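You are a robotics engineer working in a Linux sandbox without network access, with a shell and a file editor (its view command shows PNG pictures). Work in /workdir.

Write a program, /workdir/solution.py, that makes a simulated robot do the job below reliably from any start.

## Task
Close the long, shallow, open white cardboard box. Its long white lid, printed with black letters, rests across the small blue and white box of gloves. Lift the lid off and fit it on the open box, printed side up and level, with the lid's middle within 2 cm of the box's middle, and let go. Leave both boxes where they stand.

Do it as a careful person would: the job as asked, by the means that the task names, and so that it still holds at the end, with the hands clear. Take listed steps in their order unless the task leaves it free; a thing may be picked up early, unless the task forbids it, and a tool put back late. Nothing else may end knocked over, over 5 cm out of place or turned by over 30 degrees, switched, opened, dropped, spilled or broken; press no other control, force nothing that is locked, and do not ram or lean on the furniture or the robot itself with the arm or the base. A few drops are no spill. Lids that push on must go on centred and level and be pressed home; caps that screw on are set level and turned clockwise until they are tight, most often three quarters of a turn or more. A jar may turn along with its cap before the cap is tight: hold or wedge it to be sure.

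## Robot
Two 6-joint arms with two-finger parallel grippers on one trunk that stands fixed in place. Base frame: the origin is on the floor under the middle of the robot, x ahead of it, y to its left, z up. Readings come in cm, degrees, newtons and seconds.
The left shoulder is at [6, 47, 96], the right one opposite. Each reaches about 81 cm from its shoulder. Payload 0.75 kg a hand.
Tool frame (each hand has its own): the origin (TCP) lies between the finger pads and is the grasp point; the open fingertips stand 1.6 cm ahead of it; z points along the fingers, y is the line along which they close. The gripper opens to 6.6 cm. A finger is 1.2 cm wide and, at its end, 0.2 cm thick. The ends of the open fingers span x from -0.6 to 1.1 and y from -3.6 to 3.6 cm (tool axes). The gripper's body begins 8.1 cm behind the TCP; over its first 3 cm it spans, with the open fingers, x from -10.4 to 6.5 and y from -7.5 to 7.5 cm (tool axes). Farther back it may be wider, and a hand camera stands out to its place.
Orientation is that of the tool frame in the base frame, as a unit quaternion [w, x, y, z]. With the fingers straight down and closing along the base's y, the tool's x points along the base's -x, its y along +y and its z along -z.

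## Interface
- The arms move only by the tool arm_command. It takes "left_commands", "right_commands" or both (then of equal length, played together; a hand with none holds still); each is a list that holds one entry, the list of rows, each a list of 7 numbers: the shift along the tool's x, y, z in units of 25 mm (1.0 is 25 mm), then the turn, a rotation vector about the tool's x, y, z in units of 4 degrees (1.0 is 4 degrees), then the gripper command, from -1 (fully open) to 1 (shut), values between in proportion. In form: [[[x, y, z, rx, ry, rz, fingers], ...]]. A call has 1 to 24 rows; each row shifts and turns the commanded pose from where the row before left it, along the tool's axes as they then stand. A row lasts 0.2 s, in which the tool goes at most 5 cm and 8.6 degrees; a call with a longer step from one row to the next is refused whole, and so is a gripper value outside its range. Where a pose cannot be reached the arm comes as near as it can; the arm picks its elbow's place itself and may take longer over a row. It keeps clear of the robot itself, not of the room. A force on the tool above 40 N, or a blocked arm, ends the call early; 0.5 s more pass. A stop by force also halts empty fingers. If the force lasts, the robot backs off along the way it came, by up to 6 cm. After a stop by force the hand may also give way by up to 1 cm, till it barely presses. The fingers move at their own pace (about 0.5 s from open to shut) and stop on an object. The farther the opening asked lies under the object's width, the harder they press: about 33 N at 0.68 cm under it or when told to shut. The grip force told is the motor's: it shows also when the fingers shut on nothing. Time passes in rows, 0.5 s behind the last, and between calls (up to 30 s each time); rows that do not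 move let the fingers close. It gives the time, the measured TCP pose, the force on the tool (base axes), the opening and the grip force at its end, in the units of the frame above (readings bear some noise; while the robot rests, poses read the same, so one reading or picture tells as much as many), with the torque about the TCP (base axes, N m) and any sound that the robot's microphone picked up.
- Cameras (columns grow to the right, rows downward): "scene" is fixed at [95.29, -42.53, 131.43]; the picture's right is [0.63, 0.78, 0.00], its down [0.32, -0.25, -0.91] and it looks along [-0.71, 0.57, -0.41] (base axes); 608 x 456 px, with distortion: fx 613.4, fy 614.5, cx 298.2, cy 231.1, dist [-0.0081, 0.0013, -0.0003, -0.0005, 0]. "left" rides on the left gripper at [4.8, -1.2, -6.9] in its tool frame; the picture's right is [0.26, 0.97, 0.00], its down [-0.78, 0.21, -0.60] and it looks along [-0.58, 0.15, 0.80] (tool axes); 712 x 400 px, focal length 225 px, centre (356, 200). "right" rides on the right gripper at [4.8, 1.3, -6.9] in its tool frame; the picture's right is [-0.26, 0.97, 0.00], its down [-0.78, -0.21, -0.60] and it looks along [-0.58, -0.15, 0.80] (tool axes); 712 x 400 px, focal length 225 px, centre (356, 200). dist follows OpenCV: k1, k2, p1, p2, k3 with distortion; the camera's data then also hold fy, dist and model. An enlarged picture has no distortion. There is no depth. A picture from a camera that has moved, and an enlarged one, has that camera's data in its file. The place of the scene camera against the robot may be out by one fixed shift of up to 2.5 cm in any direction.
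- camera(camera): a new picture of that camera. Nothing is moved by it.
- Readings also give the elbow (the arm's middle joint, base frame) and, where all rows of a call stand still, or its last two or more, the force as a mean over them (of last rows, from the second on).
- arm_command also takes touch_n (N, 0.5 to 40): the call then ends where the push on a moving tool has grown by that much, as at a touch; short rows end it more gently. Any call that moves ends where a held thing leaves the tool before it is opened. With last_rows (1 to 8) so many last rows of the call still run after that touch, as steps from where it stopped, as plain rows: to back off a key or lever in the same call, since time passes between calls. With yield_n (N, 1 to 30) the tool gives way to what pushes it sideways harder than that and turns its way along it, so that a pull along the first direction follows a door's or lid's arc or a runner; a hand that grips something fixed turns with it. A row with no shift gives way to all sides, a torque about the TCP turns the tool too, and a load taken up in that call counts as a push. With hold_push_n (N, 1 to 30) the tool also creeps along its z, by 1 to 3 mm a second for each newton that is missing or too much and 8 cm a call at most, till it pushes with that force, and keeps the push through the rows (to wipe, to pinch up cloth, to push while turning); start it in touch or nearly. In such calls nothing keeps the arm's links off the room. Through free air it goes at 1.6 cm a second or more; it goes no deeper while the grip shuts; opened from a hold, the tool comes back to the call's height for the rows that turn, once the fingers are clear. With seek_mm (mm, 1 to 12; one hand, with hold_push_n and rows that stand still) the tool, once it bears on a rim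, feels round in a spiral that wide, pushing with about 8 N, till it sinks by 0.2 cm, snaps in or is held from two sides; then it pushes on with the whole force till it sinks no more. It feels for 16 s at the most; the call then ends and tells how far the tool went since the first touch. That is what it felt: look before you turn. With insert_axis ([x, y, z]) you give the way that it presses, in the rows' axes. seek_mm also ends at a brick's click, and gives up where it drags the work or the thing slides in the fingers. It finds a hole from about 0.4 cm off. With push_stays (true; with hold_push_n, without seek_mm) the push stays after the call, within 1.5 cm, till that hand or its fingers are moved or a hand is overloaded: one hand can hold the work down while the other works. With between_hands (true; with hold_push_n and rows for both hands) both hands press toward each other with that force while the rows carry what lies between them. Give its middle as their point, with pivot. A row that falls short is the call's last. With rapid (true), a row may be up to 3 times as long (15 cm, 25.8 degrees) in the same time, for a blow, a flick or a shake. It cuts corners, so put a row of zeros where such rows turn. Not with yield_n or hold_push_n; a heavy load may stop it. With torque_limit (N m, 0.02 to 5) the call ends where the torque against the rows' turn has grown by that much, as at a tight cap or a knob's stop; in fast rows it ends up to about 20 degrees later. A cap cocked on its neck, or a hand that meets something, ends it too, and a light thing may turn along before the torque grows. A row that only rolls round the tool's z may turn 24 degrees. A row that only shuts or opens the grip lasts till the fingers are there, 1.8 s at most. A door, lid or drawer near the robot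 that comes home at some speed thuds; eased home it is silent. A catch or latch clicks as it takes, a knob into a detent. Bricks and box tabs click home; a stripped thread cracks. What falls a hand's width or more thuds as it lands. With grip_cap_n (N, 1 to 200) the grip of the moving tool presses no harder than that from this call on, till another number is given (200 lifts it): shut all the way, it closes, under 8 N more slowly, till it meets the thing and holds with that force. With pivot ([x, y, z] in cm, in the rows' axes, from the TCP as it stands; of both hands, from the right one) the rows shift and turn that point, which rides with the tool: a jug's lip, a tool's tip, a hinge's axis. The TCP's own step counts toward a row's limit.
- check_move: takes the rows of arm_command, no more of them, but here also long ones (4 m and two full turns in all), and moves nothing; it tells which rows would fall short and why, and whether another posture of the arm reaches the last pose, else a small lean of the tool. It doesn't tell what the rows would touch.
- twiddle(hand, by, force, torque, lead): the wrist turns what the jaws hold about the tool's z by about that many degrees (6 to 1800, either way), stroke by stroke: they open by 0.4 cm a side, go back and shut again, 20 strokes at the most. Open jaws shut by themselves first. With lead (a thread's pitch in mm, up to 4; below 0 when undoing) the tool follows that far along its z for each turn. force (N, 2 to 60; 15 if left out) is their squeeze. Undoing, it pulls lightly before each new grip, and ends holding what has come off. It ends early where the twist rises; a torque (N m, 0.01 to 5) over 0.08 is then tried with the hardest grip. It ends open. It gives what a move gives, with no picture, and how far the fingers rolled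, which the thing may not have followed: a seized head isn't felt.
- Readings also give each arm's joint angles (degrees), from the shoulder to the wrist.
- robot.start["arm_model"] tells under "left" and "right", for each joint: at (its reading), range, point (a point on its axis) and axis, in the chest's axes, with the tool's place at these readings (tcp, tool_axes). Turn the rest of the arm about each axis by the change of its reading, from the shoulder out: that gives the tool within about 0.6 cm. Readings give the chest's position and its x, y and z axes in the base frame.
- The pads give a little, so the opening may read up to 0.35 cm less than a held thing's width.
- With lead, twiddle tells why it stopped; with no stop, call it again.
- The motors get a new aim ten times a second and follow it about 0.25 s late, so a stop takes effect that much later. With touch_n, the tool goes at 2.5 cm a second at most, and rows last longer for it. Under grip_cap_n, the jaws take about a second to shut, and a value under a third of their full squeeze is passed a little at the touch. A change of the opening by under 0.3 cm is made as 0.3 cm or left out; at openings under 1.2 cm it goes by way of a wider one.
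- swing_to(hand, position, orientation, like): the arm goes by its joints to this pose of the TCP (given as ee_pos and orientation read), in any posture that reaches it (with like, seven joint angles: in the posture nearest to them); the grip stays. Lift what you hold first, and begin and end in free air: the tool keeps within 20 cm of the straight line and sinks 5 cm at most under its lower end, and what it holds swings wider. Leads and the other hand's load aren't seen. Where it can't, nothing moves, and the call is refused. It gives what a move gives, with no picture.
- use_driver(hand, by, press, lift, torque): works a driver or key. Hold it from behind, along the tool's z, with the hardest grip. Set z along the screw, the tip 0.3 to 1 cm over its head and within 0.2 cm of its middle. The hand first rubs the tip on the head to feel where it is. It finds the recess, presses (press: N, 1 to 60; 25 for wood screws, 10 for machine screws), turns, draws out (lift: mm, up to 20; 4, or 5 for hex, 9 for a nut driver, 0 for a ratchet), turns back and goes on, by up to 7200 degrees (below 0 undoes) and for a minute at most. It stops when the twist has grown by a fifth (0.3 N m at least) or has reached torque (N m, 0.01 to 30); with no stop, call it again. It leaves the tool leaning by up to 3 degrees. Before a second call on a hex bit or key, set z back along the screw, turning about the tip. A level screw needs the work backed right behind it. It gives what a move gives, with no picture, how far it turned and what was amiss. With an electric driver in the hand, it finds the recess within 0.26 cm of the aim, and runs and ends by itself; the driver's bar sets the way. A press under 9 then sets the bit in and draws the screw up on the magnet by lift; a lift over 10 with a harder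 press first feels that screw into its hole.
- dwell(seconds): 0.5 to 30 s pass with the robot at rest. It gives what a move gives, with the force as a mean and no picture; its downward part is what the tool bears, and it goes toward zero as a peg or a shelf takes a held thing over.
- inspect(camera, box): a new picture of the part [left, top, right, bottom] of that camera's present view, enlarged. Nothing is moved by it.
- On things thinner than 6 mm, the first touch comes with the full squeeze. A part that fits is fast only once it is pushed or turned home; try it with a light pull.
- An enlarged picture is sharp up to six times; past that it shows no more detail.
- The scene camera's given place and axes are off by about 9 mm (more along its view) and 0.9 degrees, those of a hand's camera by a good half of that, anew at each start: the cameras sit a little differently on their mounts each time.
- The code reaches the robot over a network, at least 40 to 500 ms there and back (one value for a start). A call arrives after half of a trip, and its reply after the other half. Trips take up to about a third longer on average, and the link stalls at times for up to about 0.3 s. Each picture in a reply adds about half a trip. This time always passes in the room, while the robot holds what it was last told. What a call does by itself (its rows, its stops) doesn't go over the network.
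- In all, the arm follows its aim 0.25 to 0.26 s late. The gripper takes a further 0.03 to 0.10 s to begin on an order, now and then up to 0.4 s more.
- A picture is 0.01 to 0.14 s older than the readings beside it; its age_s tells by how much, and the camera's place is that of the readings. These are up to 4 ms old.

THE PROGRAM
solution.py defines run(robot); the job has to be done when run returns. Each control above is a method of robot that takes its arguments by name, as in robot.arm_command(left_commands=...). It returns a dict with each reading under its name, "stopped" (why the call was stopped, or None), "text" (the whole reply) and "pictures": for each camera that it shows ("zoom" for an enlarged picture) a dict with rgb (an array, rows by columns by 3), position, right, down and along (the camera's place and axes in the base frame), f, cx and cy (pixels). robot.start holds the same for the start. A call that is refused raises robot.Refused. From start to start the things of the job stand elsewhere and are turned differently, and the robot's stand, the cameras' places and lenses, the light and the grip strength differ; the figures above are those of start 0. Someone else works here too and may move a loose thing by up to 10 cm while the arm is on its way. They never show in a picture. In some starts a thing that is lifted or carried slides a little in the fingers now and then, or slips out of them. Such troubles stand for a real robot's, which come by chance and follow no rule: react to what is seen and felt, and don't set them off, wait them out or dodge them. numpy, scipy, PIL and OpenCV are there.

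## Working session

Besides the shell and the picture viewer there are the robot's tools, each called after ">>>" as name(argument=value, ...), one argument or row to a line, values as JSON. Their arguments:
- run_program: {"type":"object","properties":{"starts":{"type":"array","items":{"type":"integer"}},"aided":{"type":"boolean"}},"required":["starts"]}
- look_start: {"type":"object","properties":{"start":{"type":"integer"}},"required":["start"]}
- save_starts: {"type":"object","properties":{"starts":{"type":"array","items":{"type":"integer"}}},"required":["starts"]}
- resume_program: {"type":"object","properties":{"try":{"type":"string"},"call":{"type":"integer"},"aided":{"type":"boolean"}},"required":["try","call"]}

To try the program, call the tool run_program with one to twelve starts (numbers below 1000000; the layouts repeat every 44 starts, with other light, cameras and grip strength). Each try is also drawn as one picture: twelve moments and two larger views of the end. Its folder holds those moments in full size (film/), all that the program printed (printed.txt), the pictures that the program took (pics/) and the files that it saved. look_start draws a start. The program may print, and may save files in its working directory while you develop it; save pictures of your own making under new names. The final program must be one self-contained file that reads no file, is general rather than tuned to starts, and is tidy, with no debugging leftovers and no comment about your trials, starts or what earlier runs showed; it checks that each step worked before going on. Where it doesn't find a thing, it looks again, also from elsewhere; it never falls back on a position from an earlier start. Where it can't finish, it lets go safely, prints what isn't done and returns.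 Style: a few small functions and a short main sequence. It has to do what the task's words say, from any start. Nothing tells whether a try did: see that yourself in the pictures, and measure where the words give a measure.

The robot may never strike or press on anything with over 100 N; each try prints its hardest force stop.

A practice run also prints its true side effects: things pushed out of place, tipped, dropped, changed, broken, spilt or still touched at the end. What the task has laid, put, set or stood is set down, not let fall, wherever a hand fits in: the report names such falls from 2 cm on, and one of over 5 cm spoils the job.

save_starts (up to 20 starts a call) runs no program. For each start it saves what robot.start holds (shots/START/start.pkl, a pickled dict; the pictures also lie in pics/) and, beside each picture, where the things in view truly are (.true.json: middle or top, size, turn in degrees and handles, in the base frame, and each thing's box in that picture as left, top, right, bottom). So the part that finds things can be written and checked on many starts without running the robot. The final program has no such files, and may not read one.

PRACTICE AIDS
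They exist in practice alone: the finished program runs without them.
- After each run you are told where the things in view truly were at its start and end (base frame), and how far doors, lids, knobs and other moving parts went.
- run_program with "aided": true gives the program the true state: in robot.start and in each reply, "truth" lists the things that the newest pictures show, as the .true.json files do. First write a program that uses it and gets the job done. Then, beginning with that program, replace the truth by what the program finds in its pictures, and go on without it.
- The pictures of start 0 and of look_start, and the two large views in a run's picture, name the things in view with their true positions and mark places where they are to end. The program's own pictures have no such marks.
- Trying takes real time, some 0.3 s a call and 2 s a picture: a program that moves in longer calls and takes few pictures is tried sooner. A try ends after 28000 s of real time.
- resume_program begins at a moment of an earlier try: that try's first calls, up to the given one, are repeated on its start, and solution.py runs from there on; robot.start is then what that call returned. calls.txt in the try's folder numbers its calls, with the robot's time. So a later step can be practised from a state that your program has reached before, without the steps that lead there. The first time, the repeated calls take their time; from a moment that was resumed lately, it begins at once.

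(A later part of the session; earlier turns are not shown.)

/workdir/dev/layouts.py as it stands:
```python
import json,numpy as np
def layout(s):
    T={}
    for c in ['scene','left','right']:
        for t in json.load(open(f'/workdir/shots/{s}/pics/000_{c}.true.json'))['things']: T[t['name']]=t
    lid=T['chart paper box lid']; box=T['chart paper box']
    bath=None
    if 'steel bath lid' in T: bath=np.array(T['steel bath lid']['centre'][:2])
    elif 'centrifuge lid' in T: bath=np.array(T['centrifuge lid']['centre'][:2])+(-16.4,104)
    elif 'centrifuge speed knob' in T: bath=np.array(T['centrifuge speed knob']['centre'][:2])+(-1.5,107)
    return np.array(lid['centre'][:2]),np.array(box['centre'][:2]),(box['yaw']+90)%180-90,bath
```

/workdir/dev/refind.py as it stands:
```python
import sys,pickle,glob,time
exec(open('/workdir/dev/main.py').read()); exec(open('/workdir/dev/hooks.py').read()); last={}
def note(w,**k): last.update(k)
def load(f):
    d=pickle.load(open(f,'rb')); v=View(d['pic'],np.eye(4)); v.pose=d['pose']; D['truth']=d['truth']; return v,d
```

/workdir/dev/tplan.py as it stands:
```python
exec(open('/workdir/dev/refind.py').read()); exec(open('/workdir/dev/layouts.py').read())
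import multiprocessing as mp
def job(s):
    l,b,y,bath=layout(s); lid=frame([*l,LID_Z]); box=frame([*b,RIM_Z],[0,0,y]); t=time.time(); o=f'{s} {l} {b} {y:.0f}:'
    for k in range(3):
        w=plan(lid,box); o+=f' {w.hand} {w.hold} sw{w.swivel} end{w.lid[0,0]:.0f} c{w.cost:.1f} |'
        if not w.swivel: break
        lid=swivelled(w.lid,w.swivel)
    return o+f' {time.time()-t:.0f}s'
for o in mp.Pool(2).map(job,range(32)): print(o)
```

```bash
cd /workdir; sed -n 420,790p dev/main.py; cat dev/hooks.py; cat dev/ed.py mk.sh lg.sh
```

```text
    across, skew, camera_side = hold
    approach = frame([-LID[0] / 2, across, -LID[2]], [0, 0, skew]) @ frame(turn=[0, slope, 0])
    return approach @ from_axes([tcp[0], -0.25 * camera_side, tcp[1]], [0, camera_side, 0], [0, 0, camera_side], [1, 0, 0])


def pinch(hold, slope=4):
    """One finger on top of the lid, the other under its wall."""
    s, c, bite = np.sin(np.radians(slope)), np.cos(np.radians(slope)), BITE / np.cos(np.radians(hold[1])) ** 0.7
    return at_wall(hold, slope, (bite - FINGERTIP, ((LID[2] + bite * s) / c + 0.09 * bite) / 2))


def straddle(hold, slope=38):
    """Open fingers with one tip on top of the lid, the other against the box's wall below it."""
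    return frame([0, 0, LID[2] - OPENING * np.cos(np.radians(slope))]) @ at_wall(hold, slope, (-FINGERTIP, OPENING / 2))


def viewpoint(lid, hold, far):
    """A pose on the way in to the pinch: just before the wall (far = 0), or looking down at it from above (1)."""
    across, skew, camera_side = hold
    grasp = pinch((across * (1 - far), skew + far * (5 * camera_side - skew / 2), camera_side))
    return frame([0, 0, 5 * far]) @ lid @ grasp @ frame(turn=[32 * far * camera_side, 0, 0]) @ frame([0, 0, -3.5 - 11 * far])


def over_box(low, pitch, roll, beyond, aside, height):
    """Lid pose in the box's frame, tipped toward its far corner on the side low, with that corner's foot placed.
    The near end keeps a little to that side, away from whatever stands behind the box."""
    corner = LID * [0.5, 0.5 * low, -1]
    place = [corner[0] + beyond, corner[1] + low * aside, height]
    yaw = np.degrees(low * (aside - 0.4) / LID[0])
    return frame(place, [0, 0, yaw]) @ frame(turn=[0, pitch, 0]) @ frame(turn=[-low * roll, 0, 0]) @ frame(-corner)


AJAR = over_box(1, 5, 0, 0, 0.4, -3) @ frame([0, -0.4, 0])


def beside_box(low):
    """Where the lid first hovers: high enough for the glove box, and short of what stands behind the box."""
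    return frame([-1, 3.5 * low, 6 + LID[2]], [0, -1.5, 0])


def swivelled(lid, degrees):
    """The lid turned about the glove box's far edge."""
    return lid @ turned_about([GLOVES[0] / 2, 0, 0], [0, 0, degrees])


def crowding(poses, lid, box):
    """How deep the hand reaches toward the glove box, or in beside the two boxes where the bench's apparatus stands."""
    hand = np.array([[0, 7.5, -9], [0, -7.5, -9], [-10.4, 0, -11], [6.5, 0, -9], [0, 4, -5], [0, -4, -5], [4, 0, -22], [-4, 0, -22]])
    points = apply(np.array(poses), hand).reshape(-1, 3)
    x, y, z = points.T
    left = np.minimum(x - 32, y - apply(box, corners(BOX))[:, 1].max() + 2)
    right = np.minimum(np.minimum(x - 45, min(lid[1, 3] - 16, -24) - y), 112 - z)
    local = apply(inv(lid), points)
    gloves = np.minimum((GLOVES[:2] / 2 + 3 - np.abs(local[:, :2])).min(1), BENCH_Z + GLOVES[2] + 2 - z)
    return max(0, left.max()) + max(0, right.max()) + 2 * max(0, gloves.max())


Plan = collections.namedtuple("Plan", "cost hand hold joints lid box low swivel")


def best_hold(lid, box, swivel=0):
    """The hand and pinch with most room to put the lid on the box, or only to swivel it by so many degrees."""
    low, best = np.sign(apply(inv(box), lid[:3, 3])[1]), Plan(np.inf, *[None] * 7)
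    for hold in itertools.product((0, 3, -3), range(-60, 61, 15), (1, -1)):
        across, skew, camera_side = hold
        grasp = pinch(hold)
        path = [viewpoint(lid, hold, 1), viewpoint(lid, hold, 0), lid @ grasp]
        if swivel:
            path += [swivelled(lid, swivel * share) @ grasp for share in (0.3, 0.6, 1)]
        else:
            path += [between(frame([0, 0, 5]) @ lid @ grasp, box @ beside_box(low) @ grasp, i / 4) for i in range(5)]
            path += [box @ over_box(low, 6, 10, 1, 1, -1) @ grasp, viewpoint(box @ AJAR, hold, 0.7), box @ AJAR @ straddle(hold)]
        path.append(path[-1] @ frame([0, 0, -4]))
        cost = abs(across) / 2 + (skew / (45 if swivel else 22)) ** 2 + 2 * crowding(path, lid, box)
        cost += 2 * max(0, -camera_side * np.sin(np.radians(skew)) * (across * camera_side + 3))
        for hand in SIDE:
            joints, margin = postures(hand, path)
            total = cost + max(0, 25 - margin) ** 2 / 25 + norm(turn_of(inv(path[2]) @ path[-2])) / 60
            if margin > 3 and total < best.cost:
                best = Plan(total, hand, hold, joints[0], lid, box, low, swivel)
    return best


def plan(lid, box):
    """Choose the lid's end, the hand and the pinch. Where that is cramped, the lid is swivelled on the glove box first."""
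    half_turn, options = frame(turn=[0, 0, 180]), []
    for start, end in itertools.product((lid, lid @ half_turn), (box, box @ half_turn)):
        options.append(best_hold(start, end))
    if min(option.cost for option in options) > 6:
        start = same_way(lid, frame())
        for degrees in (-65, -50, -35, -20, 20, 35):
            first, then = best_hold(start, box, degrees), best_hold(swivelled(start, degrees), same_way(box, start))
            options.append(first._replace(cost=3 + abs(degrees) / 30 + first.cost / 2 + then.cost))
    best = min(options, key=lambda option: option.cost)
    if not best.hand:
        raise Trouble("no hand can both take the lid and put it on")
    return best


def stage(box, low):
    """The points that must be in view while the lid goes on."""
    return apply(box, np.vstack([corners(BOX, -BOX[2]), corners(LID, 4 + LID[2]), apply(beside_box(low), corners(LID))]))


def vantage(arm, box, low):
    """A pose of the free hand from which its camera sees that stage, large and past the fingers."""
    points, options = stage(box, low), []
    for *eye, sign in itertools.product(range(20, 60, 4), range(-25, 40, 5), (127, 131, 135), (1, -1)):
        along = unit(points.mean(0) - eye)
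        for right in (box[:3, 0], np.cross(along, [0, 0, 1])):
            pose = arm.aimed(eye, points, sign * right)
            lowest = arm.whole.project(arm.whole.pose @ inv(pose @ arm.mount), points)[:, 1].max()
            joints, margin = postures(arm.name, [pose])
            cost = norm(points.mean(0) - eye) + max(0, lowest - 160) / 2 + abs(joints[0, 4]) / 30
            cost += 60 * abs(along[2] + 0.82) + 10 * abs(along @ box[:3, 0]) + 20 * max(0, SIDE[arm.name] * along[1])
            if margin > 12 and not crowding([pose], frame(), box):
                options.append((cost, pose, joints[0]))
    if not options:
        raise Trouble("the free hand has no view of the box")
    return min(options, key=lambda option: option[0])[1:]


# ---------------------------------------------------------------- the job

def around(pose, size, margin):
    return apply(pose, np.vstack([corners(size + 2 * margin, z) for z in (0, -size[2])]))


def spot(arm, size, centre, radius):
    """Find the lid or box lying level near centre, then measure it enlarged. Gives its pose and that view, or None."""
    for zoom in (around(frame(centre), np.zeros(3), 22), None):
        view = arm.look(zoom)
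        pose = find_level(view, size, centre, radius, 0.45)
        if pose is not None:
            view = arm.look(around(pose, size, 3))
            pose = find_level(view, size, np.r_[pose[:2, 3], centre[2]], 7, 0.65 if size is BOX else 0.82)
        if pose is not None:
            return pose, view
    return None, None


def survey(arms, size, height, lookouts):
    """Look over the bench from one place after another until the thing is found."""
    for name, eye, target in lookouts:
        swing_to_view(arms[name], eye, [*target, height])
        pose, view = spot(arms[name], size, np.array([*target, height]), 28)
        if view:
            return view.levelling(pose) @ pose
    raise Trouble("the %s is nowhere to be seen" % ("box" if size is BOX else "lid"))


class Watcher:
    """The free hand, held still, whose camera measures the lid against the box."""

    def __init__(self, arm, box, low):
        self.arm = arm
        arm.swing(*vantage(arm, box, low))
        for again in (True, False):
            seen, view = spot(arm, BOX, box[:3, 3], 14)
            if not view:
                raise Trouble("the box is not where it was")
            seen = same_way(seen, box)
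            if again:
                arm.move(arm.aimed(view.eye, stage(seen, low), (arm.pose @ arm.mount)[:3, 0]), tries=2)
        self.level = view.levelling(seen)
        self.box = self.level @ seen

    def see(self, expected):
        """The lid's pose; the box's is brought up to date too."""
        view = self.arm.look(np.vstack([around(self.box, BOX, 0), around(expected, LID, 1)]))
        view.pose = self.level @ view.pose
        for cm, least in ((1, 0.85), (1.5, 0.82), (2.5, 0.8), (1, 0.75)):
            lid = find_lid(view, expected, cm, least)
            if lid is not None:
                break
        else:
            raise Trouble("the lid is not where it should be")
        box, match, in_view = fit(view, lambda eye: carton_edges(BOX, eye), self.box, 10, (0.5, 0.5, 0.02, 0.02, 0.02, 1), lid)
        note("see", view=view, lid=lid, box=box, old=self.box, match=match, in_view=in_view)  # DEV
        return same_way(lid, expected)


def calibrate(arm, view):
    """Find where the camera really sits from the outline of the open fingers; the clearest outline so far counts."""
    view.grey, view.dark = cv2.GaussianBlur(np.float32(view.grey > 1.25 * view.dark), (0, 0), 1) * 50, -1
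    seen, match, _ = fit(view, lambda eye: finger_edges(arm.width), arm.pose, 30, (0.5, 0.5, 0.5, 0.3, 0.3, 0.3))
    note("fingers", view=view, arm=arm, seen=seen, match=match)  # DEV
    if match > arm.mount_match:
        arm.mount_error, arm.mount_match = arm.mount_error @ inv(view.pose) @ arm.pose @ inv(seen) @ view.pose, match


def sight(arm, lid, spreads):
    """The lid as this hand's own camera sees it."""
    for cm in spreads:
        view = arm.look(around(lid, LID, 2 * cm))
        seen = find_lid(view, lid, cm, 0.75)
        if seen is not None:
            return seen
    raise Trouble("the lid is not where it was")


def take(arm, lid, hold, joints):
    """Steer the open fingers round the lid's end by sight, and pinch it. Gives the lid's pose."""
    first = viewpoint(lid, hold, 1)
    arm.swing(frame([0, 0, 2]) @ first, joints)
    arm.open_to(OPENING)
    calibrate(arm, arm.look())
    lid = sight(arm, lid, (2, 3.5))
    arm.move(viewpoint(lid, hold, 0.4), step=2, tries=2)
    lid = sight(arm, lid, (0.7, 1.5))
    arm.move(viewpoint(lid, hold, 0), tries=3)
    if arm.mount_match < 0.85:
        calibrate(arm, arm.look())
    for _ in range(4):
        seen = find_wall(arm.look(), lid)
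        lid = lid if seen is None else seen
        if norm((lid @ pinch(hold) - arm.pose)[:3, 3]) < 0.3:
            break
        arm.move(lid @ pinch(hold), step=1, tries=3)
    arm.open_to(0)
    note("state", tag="pinched", arm=arm)  # DEV
    if not 2.8 < arm.width < 4.2:
        raise Trouble("the fingers missed the lid")
    return lid


def back_off(arm):
    arm.open_to(OPENING)
    arm.move(arm.pose @ frame([0, 0, -5]))
    arm.move(frame([0, 0, 116 - arm.pose[2, 3]]) @ arm.pose, step=3)


def park(arm):
    pose = from_axes([24, 33 * SIDE[arm.name], 120], [-1, 0, 0], [0, 1, 0], [0, 0, -1])
    arm.swing(pose, postures(arm.name, [pose])[0][0])
    arm.open_to(0)


def swivel(arm, lid, degrees):
    """Turn the pinched lid on the glove box and let go."""
    in_hand = inv(lid) @ arm.pose
    for share in (0.25, 0.5, 0.75, 1):
        arm.move(swivelled(lid, degrees * share) @ in_hand)
    note("state", tag="swivelled", arm=arm)  # DEV
    back_off(arm)


class Carrier:
    """The hand that holds the lid, steered by what the watcher sees."""

    def __init__(self, arm, hold, watcher):
        self.arm, self.hold, self.watcher = arm, hold, watcher
        self.in_hand = inv(pinch(hold))

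    @property
    def lid(self):
        """The lid's pose in the box's frame."""
        return inv(self.watcher.box) @ self.arm.pose @ self.in_hand

    def steer(self, goal, within=0.5, tries=1, step=1.0):
        """Bring the lid to a pose in the box's frame."""
        arm, grasp = self.arm, pinch(self.hold)
        for _ in range(tries):
            arm.move(arm.displaced(self.watcher.box @ self.lid @ grasp, self.watcher.box @ goal @ grasp), step, tries=2)
            self.in_hand = inv(arm.pose) @ self.watcher.see(arm.pose @ self.in_hand)
            note("steer", carrier=self, goal=goal)  # DEV
            if gap(self.lid, goal) < within:
                break


def hook(carrier, low):
    """Dip one far corner of the lid beside the box's, draw it snug against that and lower the whole far end."""
    carrier.steer(over_box(low, 1, 10, 0.5, 1, 3.6), 1.0, 3)
    carrier.steer(over_box(low, 4, 10, 1, 0.8, 1.0), 0.7, 3)
    carrier.steer(over_box(low, 6, 10, 1, 0.8, -1.1), 0.7, 2)
    carrier.steer(over_box(low, 6, 10, -0.2, -0.4, -1.1), 0.5, 2)
    carrier.steer(over_box(low, 7.5, 0, -0.3, -0.8, -2.1))
    return apply(carrier.lid, corners(LID, -LID[2]))[[0, 3], 2].max() < -0.9


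def let_down(carrier):
    """Rest the lid's near end on the lower finger, then draw that out, ever steeper, until the wall slides off it.
    Gives the lid's pose as this hand reckons it."""
    arm, lid, foot = carrier.arm, carrier.lid, [-LID[0] / 2, carrier.hold[0], -LID[2]]
    held = arm.pose @ inv(pinch(carrier.hold))
    back, axis = -carrier.watcher.box[:3, 0], unit(np.cross([0, 0, 1], arm.pose[:3, 2]))
    rise = 1.8 - apply(lid, foot)[2] + (OPENING - arm.width) / 2
    arm.open_to(4.5)
    arm.move(frame([0, 0, rise]) @ arm.pose, tries=2)
    arm.open_to(OPENING)
    note("state", tag="opened", arm=arm)  # DEV
    start, tip = arm.pose, apply(arm.pose, [0, -carrier.hold[2] * OPENING / 2, 0])
    arm.move(frame(0.3 * back) @ turned_about(tip, 31 * axis) @ start, step=1.5, tries=2)
    note("state", tag="tilted", arm=arm)  # DEV
    arm.move(frame(3.5 * back) @ turned_about(tip, 35 * axis) @ start, step=0.8)
    note("state", tag="out", arm=arm)  # DEV
    return held @ inv(lid)


def squeeze_home(arm, lid, hold):
    """Back the box's wall with one finger while the other draws the lid against it, so that its raised end drops."""
    pose = straddle(hold)
    arm.move(viewpoint(lid, hold, 0.7), step=2, tries=2)
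    lid = sight(arm, lid, (0.7, 1.2, 2))
    arm.move(lid @ frame([-2, 0, 1.5]) @ pose, tries=2)
    seen = find_lid(arm.look(), lid, 0.4, 0.7)
    lid = lid if seen is None else seen
    arm.move(lid @ frame([-0.1, 0, 0.7]) @ pose, step=0.7, tries=2)
    note("state", tag="before", arm=arm)  # DEV
    arm.move(lid @ frame([-0.1, 0, -0.4]) @ pose, step=0.5)
    note("state", tag="touch", arm=arm)  # DEV
    arm.open_to(5.0, force=8)
    note("state", tag="closed", arm=arm)  # DEV
    for degrees in (5, 10, 15):
        if arm.width > 5.4:
            arm.move(lid @ frame([0, 0, -0.4]) @ turned_about(apply(pose, [0, 0, FINGERTIP]), [0, -degrees, 0]) @ pose, step=0.5)
            note("state", tag="rock", arm=arm)  # DEV
    arm.open_to(OPENING)
    note("state", tag="open", arm=arm)  # DEV
    arm.move(frame([0, 0, 0.5]) @ arm.pose @ frame([0, 0, -4]), step=1)
    note("state", tag="away", arm=arm)  # DEV
    return lid


LID_LOOKOUTS = (("right", (36, -30, 133), (48, -4)), ("right", (22, -12, 136), (52, -8)), ("left", (24, 20, 133), (50, 5)))
BOX_LOOKOUTS = (("right", (42, -14, 130), (48, 19)), ("right", (26, -10, 134), (48, 19)), ("left", (24, 34, 133), (50, 15)),
                ("right", (36, -30, 133), (48, -5)))


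def run(robot):
    note("start", robot=robot)  # DEV
    arms = {name: Arm(robot, name) for name in SIDE}
    try:
        for arm in arms.values():
            calibrate(arm, View(robot.start["pictures"][arm.name], arm.mount_error))
            arm.move(frame([min(0, 27 - arm.pose[0, 3]), 0, 10]) @ arm.pose, step=4)
        park(arms["left"])
        box = survey(arms, BOX, RIM_Z, BOX_LOOKOUTS)
        for _ in range(3):
            way = plan(survey(arms, LID, LID_Z, LID_LOOKOUTS), box)
            note("plan", name=way.hand, tag=(way.hold, way.swivel), lid=way.lid, box=way.box)  # DEV
            holder, free = arms[way.hand], arms["left" if way.hand == "right" else "right"]
            lid = take(holder, way.lid, way.hold, way.joints)
            if not way.swivel:
                break
            swivel(holder, lid, way.swivel)
            park(holder)
        watcher = Watcher(free, way.box, way.low)
        carrier = Carrier(holder, way.hold, watcher)
        holder.move(frame([0, 0, 4]) @ lid @ frame(turn=[0, -3, 0]) @ pinch(way.hold), tries=2)
        note("state", tag="lifted", arm=holder)  # DEV
        carrier.steer(beside_box(way.low), 2.0, 3, step=2)
        if not any(hook(carrier, way.low) for _ in range(3)):
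            raise Trouble("the lid's far end would not go over the box")
        box_for_holder = let_down(carrier)
        lid = AJAR
        for _ in range(4):
            lid = inv(watcher.box) @ watcher.see(watcher.box @ lid)
            note("end", rel=lid)  # DEV
            if apply(lid, corners(LID))[:, 2].max() < 1:
                break
            squeeze_home(holder, box_for_holder @ lid, way.hold)
        back_off(holder)
    except (Trouble, robot.Refused) as trouble:
        print("Not done:", trouble)

import pickle
np.set_printoptions(precision=2, suppress=True, linewidth=200)
D = dict(n=0, truth={}, log=None, calls=0)
def say(*a):
    print(*a, file=D['log'], flush=True)
def tpose(name):
    t = D['truth'].get(name)
    if not t: return None
    return frame(np.array(t['centre']) + [0, 0, t['size'][2] / 2], [0, 0, t['yaw']])
def tstr():
    return ' '.join((f"L{t['centre']} y{t['yaw']:.0f} t{t['tilt']} z{t['foot_top_z']}" if n[-3:] == 'lid' else f"B{t['centre'][:2]} y{t['yaw']:.0f}").replace(', ', ' ') for n, t in D['truth'].items() if n.startswith('chart'))
def pstr(T):
    y, p, r = Rot.from_matrix(T[:3, :3]).as_euler('ZYX', degrees=True)
    return f'{T[:3,3]} ypr {y:.1f} {p:.1f} {r:.1f}'
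def save(view, items, tag):
    im = view.picture['rgb'][:, :, ::-1].copy()
    for edges, pose, col in items:
        if pose is None: continue
        if isinstance(edges, np.ndarray): edges = carton_edges(edges, apply(inv(pose), view.eye))
        for a, b, s in edges:
            ok = apply(inv(view.pose) @ pose, np.linspace(a, b, 40))[:, 2] > 1
            if ok.sum() > 1:
                p = np.clip(view.project(pose, np.linspace(a, b, 40)[ok]), -5000, 5000)
                cv2.line(im, tuple((p[0] * 16).astype(int).tolist()), tuple((p[-1] * 16).astype(int).tolist()), col, 1, cv2.LINE_AA, 4)
    cv2.imwrite(f"d{D['n']:02d}_{tag}.jpg", im)
    pickle.dump(dict(pic=view.picture, pose=view.pose, items=items, truth=dict(D['truth'])), open(f"d{D['n']:02d}_{tag}.pkl", 'wb'))
def note(what, **k):
    if what == 'start':
        D['log'] = open('log.txt', 'w'); D['truth'] = {t['name']: t for t in k['robot'].start.get('truth', [])}; say(tstr())
    elif what == 'look':
        D['n'] += 1; D['truth'].update({t['name']: t for t in k['reply'].get('truth', [])})
    elif what == 'find':
        size, pose, view = k['size'], k['pose'], k['view']; name = 'lid' if size is LID else 'box'
        say(f"{D['n']} find {name} m{k['match']:.2f} sat{(view.grey>253).mean():.2f}", '' if pose is None else pstr(pose), '' if pose is None or D.get('exp') is None else f"off {apply(inv(D['exp'])@pose,NEAR_END)-NEAR_END}"); D['exp'] = None
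        save(view, [(size, pose, (0, 0, 255))], name)
    elif what == 'expect':
        D['exp'] = k['pose']
    elif what == 'see':
        say(f"{D['n']} see box m{k['match']:.2f} v{k['in_view']:.2f}", pstr(inv(k['old']) @ k['box']))
        save(k['view'], [(LID, k['lid'], (0, 0, 255)), (BOX, k['box'], (0, 200, 0))], 'lid')
    elif what == 'fingers':
        say(f"{D['n']} fingers m{k['match']:.2f}", pstr(inv(k['arm'].pose) @ k['seen']))
        save(k['view'], [(finger_edges(k['arm'].width), k['seen'], (0, 0, 255))], 'fing')
    elif what == 'near':
        say(f"{D['n']} near m{k['match']:.2f} v{k['in_view']:.2f} off", pstr(k['off']))
        save(k['view'], [(LID, k['pose'], (0, 0, 255))], 'near')
    elif what == 'state':
        a = k['arm']; D['truth'].update({t['name']: t for t in a.reply.get('truth', [])})
        say(k['tag'], a.reply['time_s'], a.pose[:3, 3], f"s{np.degrees(np.arcsin(-a.pose[2,2])):.0f}", 'w', a.width, a.reply[a.name + '_finger_force'], tstr())
    elif what == 'steer':
        c = k['carrier']; rel = c.lid
        F = apply(rel, corners(LID, -LID[2])); say('  steer far', F[[0, 3]].mean(0) - [17.9, 0, 0], 'near', F[[1, 2]].mean(0) + [17.9, 0, 0], pstr(rel).split('ypr')[1], f"gap {gap(rel, k['goal']):.2f} w {c.arm.width} bite {(inv(c.in_hand)[0,3]+17.9+1.6):.1f}", tstr())
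    elif what == 'plan':
        say('plan', k['name'], k['tag'], pstr(k['lid']), pstr(k['box']))
    elif what == 'end':
        say('end', pstr(k['rel']), tstr())
    else:
        say(what, *(f'{a}={pstr(v) if getattr(v, "shape", 0) == (4, 4) else v}' for a, v in k.items()))
s=open('/workdir/dev/main.py').read()
def rep(a,b):
    global s
    assert s.count(a)>=1,a
    s=s.replace(a,b)
def block(a,b,new):
    global s
    i=s.index(a); j=s.index(b,i); s=s[:i]+new+s[j:]
def done():
    open('/workdir/dev/main.py','w').write(s)
    import os; os.system('sh /workdir/mk.sh')
cd /workdir; cat dev/main.py dev/hooks.py > solution.py; python3 -m py_compile solution.py
# usage: sh lg.sh run from-pattern starts...
r=$1; p=$2; shift; shift
for s in "$@"; do echo == $s; grep '^plan' runs/${r}_start$s/log.txt | cut -c1-32; sed -n "/$p/,\$p" runs/${r}_start$s/log.txt | grep -v 'see box\|find lid m0.[89]\|find lid m1' | sed 's/  */ /g; s/steer //; s/\[ /[/g; s/ \]/]/g' | cut -c1-200; done
```

```bash
cd /workdir; sh lg.sh 020 lifted 0 8 | cut -c1-190 | head -70; sh lg.sh 020 lifted 2 | head -30
```

```text
== 0
plan left ((0, -15, -1), 0) [53.
lifted 38.0 [37.76 -2.5 100.35] s7 w 3.17 32.3 L[53.9 -4.7 101.3] y0 t1 z[99.4 103.3] B[44.8 19.5] y-170
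 far [-2.69 -7.26 8.5] near [-2.61 -5.68 6.76] -2.5 -2.8 -5.9 gap 4.81 w 3.17 bite 3.2 L[43.2 12.8 102.5] y8 t6 z[99.3 105.7] B[44.8 19.5] y-170
 far [-0.69 -3.31 6.39] near [-0.68 -3.53 5.42] 0.3 -1.6 0.2 gap 0.33 w 3.17 bite 3.1 L[44.7 16.0 100.8] y11 t2 z[98.6 103.0] B[44.8 19.5] y-170
 far [0.81 -0.62 5.05] near [0.82 -0.43 5.37] -0.3 0.5 10.3 gap 0.60 w 3.15 bite 3.0 L[45.7 18.9 100.1] y10 t10 z[97.2 103.0] B[44.8 19.5] y-170
 far [1.26 -0.78 1.82] near [1.37 -0.4 4.54] -0.6 4.4 10.8 gap 0.43 w 3.15 bite 3.0 L[46.4 18.9 98.1] y10 t12 z[93.9 102.2] B[44.8 19.5] y-170
 far [1.18 -0.79 -0.01] near [1.41 -0.43 4.01] -0.6 6.5 9.0 gap 0.38 w 3.14 bite 3.0 L[46.4 18.9 96.9] y10 t11 z[92.2 101.5] B[44.8 19.5] y-170
 far [-0.19 0.29 -0.02] near [0.04 -0.56 3.92] 1.4 6.3 9.6 gap 0.22 w 3.14 bite 3.0 L[45.0 19.2 96.8] y12 t11 z[92.1 101.4] B[44.6 19.7] y-169
 far [-0.35 0.27 -0.12] near [-0.23 -0.55 2.66] 1.3 4.4 0.6 gap 2.15 w 3.22 bite 3.1 L[44.6 19.3 96.2] y12 t5 z[93.1 99.3] B[44.4 19.7] y-169
 far [0.54 -0.46 4.52] near [0.55 -0.4 5.19] -0.1 1.1 9.8 gap 0.71 w 3.2 bite 3.0 L[45.5 18.9 99.7] y10 t10 z[96.7 102.8] B[44.4 19.7] y-169
 far [1.27 -0.77 1.98] near [1.37 -0.46 4.69] -0.5 4.3 10.3 gap 0.27 w 3.18 bite 3.0 L[46.3 18.8 98.2] y10 t11 z[94.1 102.3] B[44.4 19.7] y-169
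 far [1.2 -1.14 0.41] near [1.42 -0.66 4.29] -0.8 6.2 9.0 gap 0.65 w 3.18 bite 3.0 L[46.4 18.6 97.2] y9 t11 z[92.7 101.8] B[44.4 19.7] y-169
 far [-0.22 0.44 -0.14] near [-0. -0.42 3.65] 1.4 6.1 10.0 gap 0.22 w 3.18 bite 3.0 L[44.9 19.2 96.6] y12 t12 z[92.0 101.2] B[44.4 19.7] y-169
 far [-0.3 0.26 -0.1] near [-0.18 -0.54 2.64] 1.3 4.4 0.5 gap 2.15 w 3.28 bite 3.1 L[44.7 19.3 96.2] y12 t4 z[93.1 99.2] B[44.4 19.7] y-169
 far [0.59 -0.59 4.1] near [0.61 -0.39 5.41] -0.3 2.1 9.2 gap 0.92 w 3.22 bite 3.0 L[45.6 18.8 99.6] y10 t9 z[96.3 102.9] B[44.4 19.7] y-169
 far [1.24 -0.93 2.32] near [1.33 -0.59 4.87] -0.5 4.1 9.9 gap 0.30 w 3.22 bite 2.9 L[46.3 18.7 98.5] y10 t11 z[94.5 102.5] B[44.4 19.7] y-169
 far [1.23 -0.93 -0.01] near [1.46 -0.55 4.06] -0.6 6.5 9.4 gap 0.37 w 3.22 bite 2.9 L[46.4 18.8 96.9] y10 t11 z[92.2 101.6] B[44.4 19.7] y-169
 far [-0.31 0.42 -0.49] near [-0.06 -0.49 3.62] 1.5 6.6 9.8 gap 0.56 w 3.2 bite 3.0 L[44.8 19.2 96.4] y12 t12 z[91.7 101.2] B[44.4 19.7] y-169
 far [-0.26 0.21 0.18] near [-0.06 -0.59 3.82] 1.3 5.8 9.6 gap 0.22 w 3.2 bite 3.0 L[44.9 19.0 96.9] y12 t11 z[92.4 101.4] B[44.4 19.7] y-169
 far [-0.31 0.24 -0.13] near [-0.19 -0.54 2.7] 1.3 4.5 0.4 gap 2.12 w 3.3 bite 3.1 L[44.7 19.3 96.2] y12 t5 z[93.1 99.3] B[44.4 19.7] y-169
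== 8
plan left ((0, -30, -1), 0) [ 48
lifted 45.4 [32.25 -9.16 101.15] s6 w 3.31 25.5 L[49.1 -9.7 102.0] y0 t2 z[99.7 104.4] B[44.2 17.5] y8
 far [-1.92 -3.87 8.49] near [-1.87 -3.81 6.67] -0.1 -2.9 1.4 gap 2.47 w 3.19 bite 2.7 L[42.8 13.4 102.4] y8 t3 z[99.7 105.1] B[44.2 17.5] y8
 far [-0.98 -3.72 6.81] near [-0.97 -3.53 6.13] -0.3 -1.1 -0.7 gap 0.68 w 3.19 bite 2.7 L[43.7 13.8 101.3] y8 t1 z[99.2 103.4] B[44.2 17.5] y8
 far [0.95 -0.5 4.78] near [0.96 -0.3 5.32] -0.3 0.9 10.5 gap 0.70 w 3.17 bite 2.6 L[45.3 16.9 99.9] y8 t10 z[96.8 103.0] B[44.2 17.5] y8
 far [1.11 -0.83 1.68] near [1.23 -0.4 4.48] -0.7 4.5 10.2 gap 0.47 w 3.17 bite 2.6 L[45.6 16.7 97.9] y8 t11 z[93.8 102.1] B[44.2 17.5] y8
 far [1.19 -1.13 0.32] near [1.4 -0.53 4.17] -1.0 6.2 9.4 gap 0.47 w 3.16 bite 2.7 L[45.8 16.6 97.1] y8 t11 z[92.5 101.7] B[44.2 17.5] y8
 far [-0.27 0.37 -0.08] near [-0.05 -0.41 3.76] 1.3 6.2 9.9 gap 0.14 w 3.16 bite 2.7 L[44.3 17.1 96.7] y10 t11 z[92.0 101.4] B[43.9 17.7] y9
 far [-0.44 0.08 -0.08] near [-0.33 -0.66 2.61] 1.2 4.3 1.2 gap 2.30 w 3.22 bite 2.8 L[44.0 17.1 96.1] y10 t5 z[93.0 99.3] B[43.7 17.7] y9
 far [0.76 -0.47 4.42] near [0.77 -0.41 5.1] -0.1 1.1 10.5 gap 0.75 w 3.22 bite 2.7 L[45.1 16.8 99.6] y8 t10 z[96.5 102.8] B[43.8 17.7] y9
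 far [1.19 -0.99 1.92] near [1.3 -0.55 4.68] -0.7 4.4 9.9 gap 0.25 w 3.22 bite 2.7 L[45.7 16.6 98.2] y8 t11 z[94.1 102.3] B[43.8 17.7] y9
 far [1.25 -1.05 0.49] near [1.47 -0.57 4.34] -0.8 6.2 8.9 gap 0.71 w 3.21 bite 2.7 L[45.9 16.6 97.3] y8 t11 z[92.7 101.8] B[43.8 17.7] y9
 far [1.28 -0.7 -0.14] near [1.5 -0.46 3.85] -0.4 6.4 9.9 gap 0.29 w 3.21 bite 2.7 L[45.9 16.8 96.7] y8 t12 z[92.0 101.4] B[43.8 17.7] y9
 far [-0.32 0.26 -0.01] near [-0.12 -0.46 3.67] 1.2 5.9 10.0 gap 0.16 w 3.2 bite 2.7 L[44.2 17.0 96.7] y10 t11 z[92.1 101.3] B[43.7 17.7] y9
 far [-0.37 -0.02 -0.02] near [-0.25 -0.61 2.86] 0.9 4.6 -0.3 gap 2.29 w 3.28 bite 2.8 L[44.0 17.1 96.3] y9 t5 z[93.1 99.4] B[43.7 17.7] y9
 far [0.7 -0.62 4.12] near [0.72 -0.45 5.11] -0.3 1.6 10.9 gap 0.87 w 3.26 bite 2.7 L[45.0 16.7 99.5] y8 t11 z[96.1 102.8] B[43.7 17.7] y9
 far [1.14 -1.02 2.36] near [1.24 -0.56 4.98] -0.7 4.2 9.5 gap 0.42 w 3.25 bite 2.7 L[45.6 16.6 98.5] y8 t10 z[94.5 102.5] B[43.7 17.7] y9
 far [1.21 -0.95 -0.14] near [1.43 -0.5 3.84] -0.7 6.4 9.7 gap 0.20 w 3.25 bite 2.8 L[45.8 16.7 96.7] y8 t11 z[92.0 101.4] B[43.7 17.7] y9
 far [-0.31 0.41 -0.49] near [-0.08 -0.36 3.52] 1.2 6.4 10.5 gap 0.58 w 3.24 bite 2.7 L[44.2 17.1 96.4] y10 t12 z[91.6 101.2] B[43.7 17.8] y10
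 far [-0.33 0.35 -0.04] near [-0.11 -0.48 3.82] 1.3 6.2 9.6 gap 0.17 w 3.24 bite 2.8 L[44.2 17.1 96.7] y10 t11 z[92.1 101.4] B[43.7 17.8] y10
 far [-0.44 0.03 -0.14] near [-0.31 -0.59 2.8] 1.0 4.7 0.8 gap 2.22 w 3.3 bite 2.9 L[44.0 17.1 96.2] y10 t5 z[92.9 99.4] B[43.7 17.8] y10
== 2
plan left ((0, -30, -1), -20) [5
plan left ((-3, 0, 1), 0) [53.9 
lifted 78.4 [36.59 -4.39 101.74] s-1 w 3.16 32.0 L[54.6 -6.6 102.3] y-20 t3 z[99.6 104.9] B[65.2 16.2] y-5
 far [-2.48 -1.17 4.78] near [-2.44 -2.84 5.] 2.7 0.3 -4.2 gap 3.79 w 3.16 bite 2.9 L[62.5 14.6 99.7] y-3 t5 z[97.5 101.9] B[65.2 16.2] y-5
 far [-0.86 -3.7 7.33] near [-0.84 -3.5 6.21] -0.3 -1.8 -0.3 gap 0.91 w 3.16 bite 2.8 L[63.9 12.7 101.5] y-6 t2 z[99.2 103.9] B[65.2 16.2] y-5
 far [0.53 -1.12 3.7] near [0.56 -0.31 4.96] -1.3 2.0 10.1 gap 1.05 w 3.16 bite 2.9 L[65.6 15.1 99.1] y-7 t10 z[95.8 102.4] B[65.2 16.2] y-5
 far [0.65 -0.87 4.9] near [0.66 -0.45 5.65] -0.7 1.2 9.9 gap 0.32 w 3.13 bite 2.9 L[65.7 15.2 100.0] y-6 t10 z[97.0 103.0] B[65.2 16.2] y-5
 far [1.13 -0.99 2.49] near [1.21 -0.55 4.86] -0.7 3.8 9.3 gap 0.45 w 3.13 bite 2.9 L[66.3 15.1 98.4] y-6 t10 z[94.7 102.2] B[65.2 16.2] y-5
 far [1.16 -0.91 0.] near [1.37 -0.42 3.84] -0.8 6.1 10.1 gap 0.11 w 3.13 bite 2.9 L[66.5 15.1 96.7] y-6 t12 z[92.1 101.3] B[65.2 16.2] y-5
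 far [-0.3 0.27 -0.17] near [-0.07 -0.59 3.73] 1.4 6.3 10.4 gap 0.26 w 3.13 bite 2.9 L[65.1 15.7 96.5] y-4 t12 z[91.9 101.2] B[65.0 16.4] y-5
 far [-0.49 1.03 -2.26] near [-0.18 -0.32 2.31] 2.2 7.3 -0.3 gap 0.31 w 3.13 bite 2.8 L[65.1 16.6 94.8] y-3 t7 z[90.9 98.7] B[64.6 16.7] y-4
opened 107.2 [47.37 13.5 98.32] s10 w 6.6 0.1 L[65.0 16.6 94.0] y-3 t7 z[90.2 97.9] B[64.6 16.7] y-4
tilted 110.9 [48.69 13.42 98.09] s40 w 6.6 0.0 L[64.9 16.5 94.3] y-3 t8 z[90.2 98.4] B[64.5 16.5] y-3
out 112.4 [46.11 13.47 97.06] s44 w 6.6 0.0 L[65.0 16.5 93.4] y-3 t5 z[90.2 96.6] B[64.5 16.5] y-3
end [-0.12 0.19 1.92] ypr 2.5 5.3 0.0 L[65.0 16.5 93.4] y-3 t5 z[90.2 96.6] B[64.5 16.5] y-3
31 find lid m0.76 sat0.00 [65.34 15.12 95.37] ypr -5.8 4.1 4.2 off [-0.17 -0.28 -0.32]
before 122.5 [48.01 13.53 95.4] s42 w 6.6 0.1 L[65.0 16.5 93.4] y-3 t5 z[90.2 96.6] B[64.5 16.5] y-3
touch 123.8 [48.01 13.8 95.1] s42 w 6.6 0.0 L[65.0 16.5 93.4] y-3 t5 z[90.2 96.6] B[64.6 16.5] y-3
closed 129.8 [48.04 13.7 95.21] s41 w 5.78 8.4 L[65.0 16.4 93.4] y-3 t5 z[90.2 96.5] B[64.8 16.5] y-3
rock 131.8 [47.71 13.96 93.91] s37 w 4.96 0.0 L[65.1 16.6 92.3] y-3 t1 z[90.2 94.3] B[65.0 16.5] y-3
open 133.3 [47.73 13.95 93.93] s37 w 6.49 0.0 L[65.1 16.6 91.9] y-3 t0 z[90.2 93.5] B[65.0 16.5] y-3
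away 135.0 [44.81 14.01 95.38] s38 w 6.56 0.1 L[65.1 16.6 91.9] y-3 t0 z[90.2 93.5] B[65.0 16.5] y-3
32 find lid m0.00 sat0.09 
end [-0.09 0.42 0.34] ypr 2.3 0.1 0.1 L[65.1 16.6 91.9] y-3 t0 z[90.2 93.5] B[65.0 16.5] y-3
```

```bash
cd /workdir; ls runs/020_start0 | head -20; sed -n 40,60p runs/020_start0/calls.txt | cut -c1-220; sh lg.sh 020 lifted 3 | cut -c1-170 | head -16; cat dev/shim.py
```

```text
calls.txt
d00_fing.jpg
d00_fing.pkl
d01_box.jpg
d01_box.pkl
d02_box.jpg
d02_box.pkl
d03_lid.jpg
d03_lid.pkl
d04_lid.jpg
d04_lid.pkl
d05_fing.jpg
d05_fing.pkl
d06_lid.jpg
d06_lid.pkl
d07_lid.jpg
d07_lid.pkl
d08_near.jpg
d08_near.pkl
d09_near.jpg
40 43.6 s arm_command
41 43.6 s inspect
42 45.8 s arm_command
43 46.5 s arm_command
44 46.6 s inspect
45 48.1 s arm_command
46 48.9 s arm_command
47 48.9 s inspect
48 50.2 s arm_command
49 51.0 s arm_command
50 51.0 s inspect
51 52.5 s arm_command
52 53.2 s arm_command
53 53.3 s inspect
54 55.4 s arm_command
55 56.3 s arm_command
56 56.3 s inspect
57 58.6 s arm_command
58 59.6 s arm_command
59 59.6 s inspect
60 61.1 s arm_command
== 3
plan right ((0, 0, -1), 0) [ 44.
lifted 46.9 [27.41 -12.97 101.04] s3 w 3.06 33.0 L[44.1 -12.9 101.5] y0 t1 z[99.8 103.3] B[52.2 20.0] y28
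 far [-2.77 -0.92 5.92] near [-2.7 -3.09 6.14] 3.5 0.4 -4.2 gap 3.68 w 3.06 bite 3.3 L[50.6 17.0 100.8] y32 t4 z[98.6 102.9] B[52.2 20.0] y28
 far [-0.88 -3.67 6.26] near [-0.87 -3.55 5.43] -0.2 -1.3 0.1 gap 0.29 w 3.06 bite 3.3 L[53.0 16.3 100.6] y28 t2 z[98.4 102.8] B[52.2 20.0] y28
 far [0.6 -1.12 3.99] near [0.62 -0.56 4.95] -0.9 1.5 9.7 gap 0.78 w 3.06 bite 3.4 L[53.2 19.2 99.2] y27 t10 z[96.2 102.3] B[52.2 20.0] y28
 far [0.97 -0.83 0.78] near [1.18 -0.53 4.68] -0.5 6.3 9.4 gap 1.43 w 2.96 bite 3.4 L[53.7 19.6 97.5] y28 t11 z[93.0 102.0] B[52.2 20.0] y28
 far [1.33 -0.59 2.65] near [1.4 -0.4 4.91] -0.3 3.6 10.3 gap 0.64 w 2.96 bite 3.4 L[53.8 19.9 98.5] y28 t10 z[94.8 102.3] B[52.2 20.0] y28
 far [1.01 -1.21 -0.48] near [1.23 -0.62 3.36] -1.0 6.2 9.6 gap 0.63 w 2.96 bite 3.5 L[53.9 19.5 96.2] y27 t11 z[91.7 100.7] B[52.2 20.0] y28
 far [-0.33 0.39 -1.11] near [-0.08 -0.45 3.01] 1.4 6.6 9.5 gap 1.19 w 2.96 bite 3.4 L[52.3 19.6 95.7] y30 t11 z[91.1 100.3] B[50.9 19.9] y30
 far [-0.39 0.66 -0.44] near [-0.16 -0.31 3.54] 1.6 6.4 10.0 gap 0.61 w 2.96 bite 3.4 L[52.1 19.7 96.3] y30 t11 z[91.7 100.9] B[50.9 19.9] y30
 far [-0.4 0.29 -0.14] near [-0.16 -0.54 3.94] 1.3 6.5 0.5 gap 2.10 w 2.96 bite 3.4 L[52.1 19.7 96.7] y30 t6 z[93.1 100.3] B[50.9 19.9] y30
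 far [0.59 -0.57 4.59] near [0.59 -0.27 5.2] -0.5 1.0 10.2 gap 0.55 w 2.96 bite 3.4 L[53.0 19.5 99.7] y28 t10 z[96.7 102.6] B[50.9 20.0] y30
 far [1.15 -1.33 2.12] near [1.24 -0.66 4.62] -1.1 4.0 9.7 gap 0.43 w 2.96 bite 3.5 L[53.9 19.4 98.2] y27 t10 z[94.3 102.0] B[50.9 20.0] y30
 far [1.17 -0.9 0.01] near [1.37 -0.48 3.79] -0.7 6.1 10.1 gap 0.05 w 2.96 bite 3.4 L[53.9 19.7 96.7] y28 t11 z[92.2 101.2] B[50.9 20.0] y30
 far [-0.37 0.4 -1.23] near [-0.11 -0.5 2.98] 1.4 6.8 9.3 gap 1.34 w 2.96 bite 3.4 L[52.3 19.6 95.6] y30 t11 z[91.0 100.3] B[49.8 19.7] y32
def shim(robot):
    start = dict(robot.start); start["pictures"] = {c: robot.camera(camera=c)["pictures"][c] for c in SIDE}
    class R:
        def __getattr__(self, k): return getattr(robot, k)
    r = R(); r.start = start; note("start", robot=r)
    return {n: Arm(r, n) for n in SIDE}
```

```bash
cd /workdir; cat dev/gaps.py; python3 dev/gaps.py 2>&1 | head -40; python3 dev/tplan.py 2>&1 | cut -c1-120 | head -50
```

```text
import sys; sys.path.insert(0,'/workdir/dev')
from layouts import layout
exec(open('/workdir/dev/main.py').read())
for s in range(32):
    l,b,yaw,bath=layout(s)
    def outline(T,size):
        c=apply(T,corners(size)); return np.concatenate([np.linspace(c[i],c[(i+1)%4],80) for i in range(4)])[:,:2]
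    B=outline(frame([*b,0],[0,0,yaw]),BOX); G=outline(frame([*l,0]),GLOVES)
    print(s,l,b,round(yaw),'gap %.1f'%norm(B[:,None]-G,axis=2).min(),None if bath is None else bath.round(0))
0 [54.  -5.1] [44.8 19.5] 10 gap 8.1 [56. 56.]
1 [ 49. -12.] [45.3 19.5] 13 gap 13.6 [52. 51.]
2 [54. -9.] [65.2 16.2] -5 gap 8.7 [57. 71.]
3 [ 44.3 -13. ] [52.2 20. ] 28 gap 8.6 [52. 56.]
4 [44.  -7.9] [39.  19.4] -22 gap 5.1 [46. 51.]
5 [ 41. -18.] [40.1 21.8] -1 gap 22.8 [46. 51.]
6 [ 49.  -13.7] [44.  12.2] 21 gap 7.6 [52. 46.]
7 [59.2 -3. ] [51.9 26.8] 6 gap 13.0 [52. 66.]
8 [49.  -9.8] [44.2 17.5] 8 gap 10.1 [52. 56.]
9 [ 50.6 -13. ] [54.6 21.8] -31 gap 13.4 [57. 56.]
10 [ 49.  -16.3] [50.3 14.6] -26 gap 9.9 [52. 56.]
11 [ 62.3 -13. ] [49.6 11.2] 1 gap 7.5 None
12 [51.4 -8. ] [38.6 23.7] -6 gap 13.1 [46. 61.]
13 [49.  -7.2] [50.  17.5] -21 gap 5.1 [52. 56.]
14 [39.1 -8. ] [41.3 24.8] -10 gap 14.9 [52. 61.]
15 [ 42.1 -18. ] [53.6  6. ] -18 gap 8.2 None
16 [49.  -4.5] [46.9 22.5] -12 gap 8.1 [52. 56.]
17 [54.8 -8. ] [64.1 12.4] 6 gap 1.9 None
18 [ 49.  -20.8] [46.  15.5] 80 gap 7.3 [52. 56.]
19 [ 63.2 -18. ] [57.3 10.2] -22 gap 5.6 None
20 [49.  -1.2] [56.5 22.1] -8 gap 6.5 [52. 56.]
21 [ 49.  -10.3] [60.9 16.4] 11 gap 6.6 [52. 51.]
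22 [ 56.9 -13. ] [47.2 14. ] -26 gap 3.1 [52. 56.]
23 [49.  -8.4] [53.6 18.7] -5 gap 10.1 [52. 56.]
24 [54.  -4.8] [49.9 24.4] 13 gap 11.4 [56. 56.]
25 [44.   0.4] [35.8 31.3] -16 gap 9.5 [46. 61.]
26 [39.2 -8. ] [43.3 19.5] -15 gap 9.6 [52. 61.]
27 [54.  -1.8] [49.8 17.6] -2 gap 2.2 None
28 [ 64.9 -18. ] [62.7 13.4] -28 gap 8.2 [56. 51.]
29 [54.  -9.7] [58.6 16.2] 2 gap 8.7 [57. 51.]
30 [ 34.3 -13. ] [39.5 24.3] 5 gap 19.4 [46. 56.]
31 [44.   6.5] [54.4 31.3] 2 gap 7.4 [46. 61.]
0 [54.  -5.1] [44.8 19.5] 10: left (0, -15, -1) sw0 end1 c1.7 | 0s
1 [ 49. -12.] [45.3 19.5] 13: right (0, 30, 1) sw0 end1 c2.5 | 0s
2 [54. -9.] [65.2 16.2] -5: right (0, 30, 1) sw-20 end1 c6.3 | left (-3, 0, 1) sw0 end1 c2.2 | 2s
3 [ 44.3 -13. ] [52.2 20. ] 28: right (-3, 0, -1) sw0 end1 c2.3 | 0s
4 [44.  -7.9] [39.  19.4] -22: left (0, -30, -1) sw-20 end1 c10.0 | left (0, 30, 1) sw0 end1 c5.9 | 2s
5 [ 41. -18.] [40.1 21.8] -1: left (0, -60, -1) sw-35 end1 c7.2 | left (0, 15, 1) sw0 end1 c1.5 | 2s
6 [ 49.  -13.7] [44.  12.2] 21: right (0, 0, -1) sw0 end1 c0.7 | 0s
7 [59.2 -3. ] [51.9 26.8] 6: left (0, 0, -1) sw0 end1 c0.8 | 0s
8 [49.  -9.8] [44.2 17.5] 8: left (0, -30, -1) sw0 end1 c2.5 | 0s
9 [ 50.6 -13. ] [54.6 21.8] -31: left (0, -45, -1) sw-35 end1 c10.4 | left (0, 45, 1) sw0 end1 c5.4 | 2s
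10 [ 49.  -16.3] [50.3 14.6] -26: right (0, 15, -1) sw-35 end1 c6.5 | left (0, 15, 1) sw0 end1 c1.1 | 2s
11 [ 62.3 -13. ] [49.6 11.2] 1: right (0, 15, 1) sw0 end1 c1.9 | 0s
12 [51.4 -8. ] [38.6 23.7] -6: right (0, 30, 1) sw-20 end1 c8.5 | left (0, 15, 1) sw0 end1 c4.4 | 2s
13 [49.  -7.2] [50.  17.5] -21: right (0, 30, 1) sw-20 end1 c5.2 | left (0, 15, 1) sw0 end1 c1.1 | 2s
14 [39.1 -8. ] [41.3 24.8] -10: left (0, -45, -1) sw-20 end1 c7.4 | left (0, 30, 1) sw0 end1 c3.0 | 2s
15 [ 42.1 -18. ] [53.6  6. ] -18: right (3, 15, -1) sw-35 end1 c6.8 | left (0, 15, 1) sw0 end1 c1.2 | 2s
16 [49.  -4.5] [46.9 22.5] -12: right (0, 30, 1) sw-20 end1 c5.2 | left (0, 15, 1) sw0 end1 c1.1 | 2s
17 [54.8 -8. ] [64.1 12.4] 6: right (-3, 30, 1) sw0 end1 c5.8 | 0s
18 [ 49.  -20.8] [46.  15.5] 80: right (0, -30, -1) sw20 end1 c13.0 | right (0, -60, -1) sw0 end1 c8.6 | 3s
19 [ 63.2 -18. ] [57.3 10.2] -22: right (0, 30, 1) sw-35 end1 c8.1 | left (-3, 15, 1) sw0 end1 c3.4 | 2s
20 [49.  -1.2] [56.5 22.1] -8: left (0, -15, -1) sw-20 end1 c6.1 | left (-3, 0, 1) sw0 end1 c2.2 | 2s
21 [ 49.  -10.3] [60.9 16.4] 11: left (-3, -30, -1) sw0 end1 c4.4 | 0s
22 [ 56.9 -13. ] [47.2 14. ] -26: right (0, 0, -1) sw-20 end1 c5.3 | left (0, 15, 1) sw0 end1 c1.4 | 2s
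23 [49.  -8.4] [53.6 18.7] -5: left (0, -15, -1) sw0 end1 c4.6 | 0s
24 [54.  -4.8] [49.9 24.4] 13: left (0, -15, -1) sw0 end1 c1.1 | 0s
25 [44.   0.4] [35.8 31.3] -16: left (0, -30, -1) sw-20 end1 c21.3 | left (0, 45, 1) sw0 end1 c17.2 | 3s
26 [39.2 -8. ] [43.3 19.5] -15: left (0, -45, -1) sw-20 end1 c5.4 | left (0, 0, 1) sw0 end1 c1.1 | 2s
27 [54.  -1.8] [49.8 17.6] -2: left (0, -15, -1) sw0 end1 c1.1 | 0s
28 [ 64.9 -18. ] [62.7 13.4] -28: right (0, 30, 1) sw-35 end1 c11.2 | left (-3, 15, 1) sw0 end1 c6.5 | 3s
29 [54.  -9.7] [58.6 16.2] 2: right (0, 30, 1) sw-20 end1 c5.3 | left (0, 15, 1) sw0 end1 c1.2 | 2s
30 [ 34.3 -13. ] [39.5 24.3] 5: left (0, -60, -1) sw-20 end1 c6.5 | left (0, 0, 1) sw0 end1 c1.8 | 2s
31 [44.   6.5] [54.4 31.3] 2: left (0, 0, 1) sw0 end1 c0.8 | 0s
```

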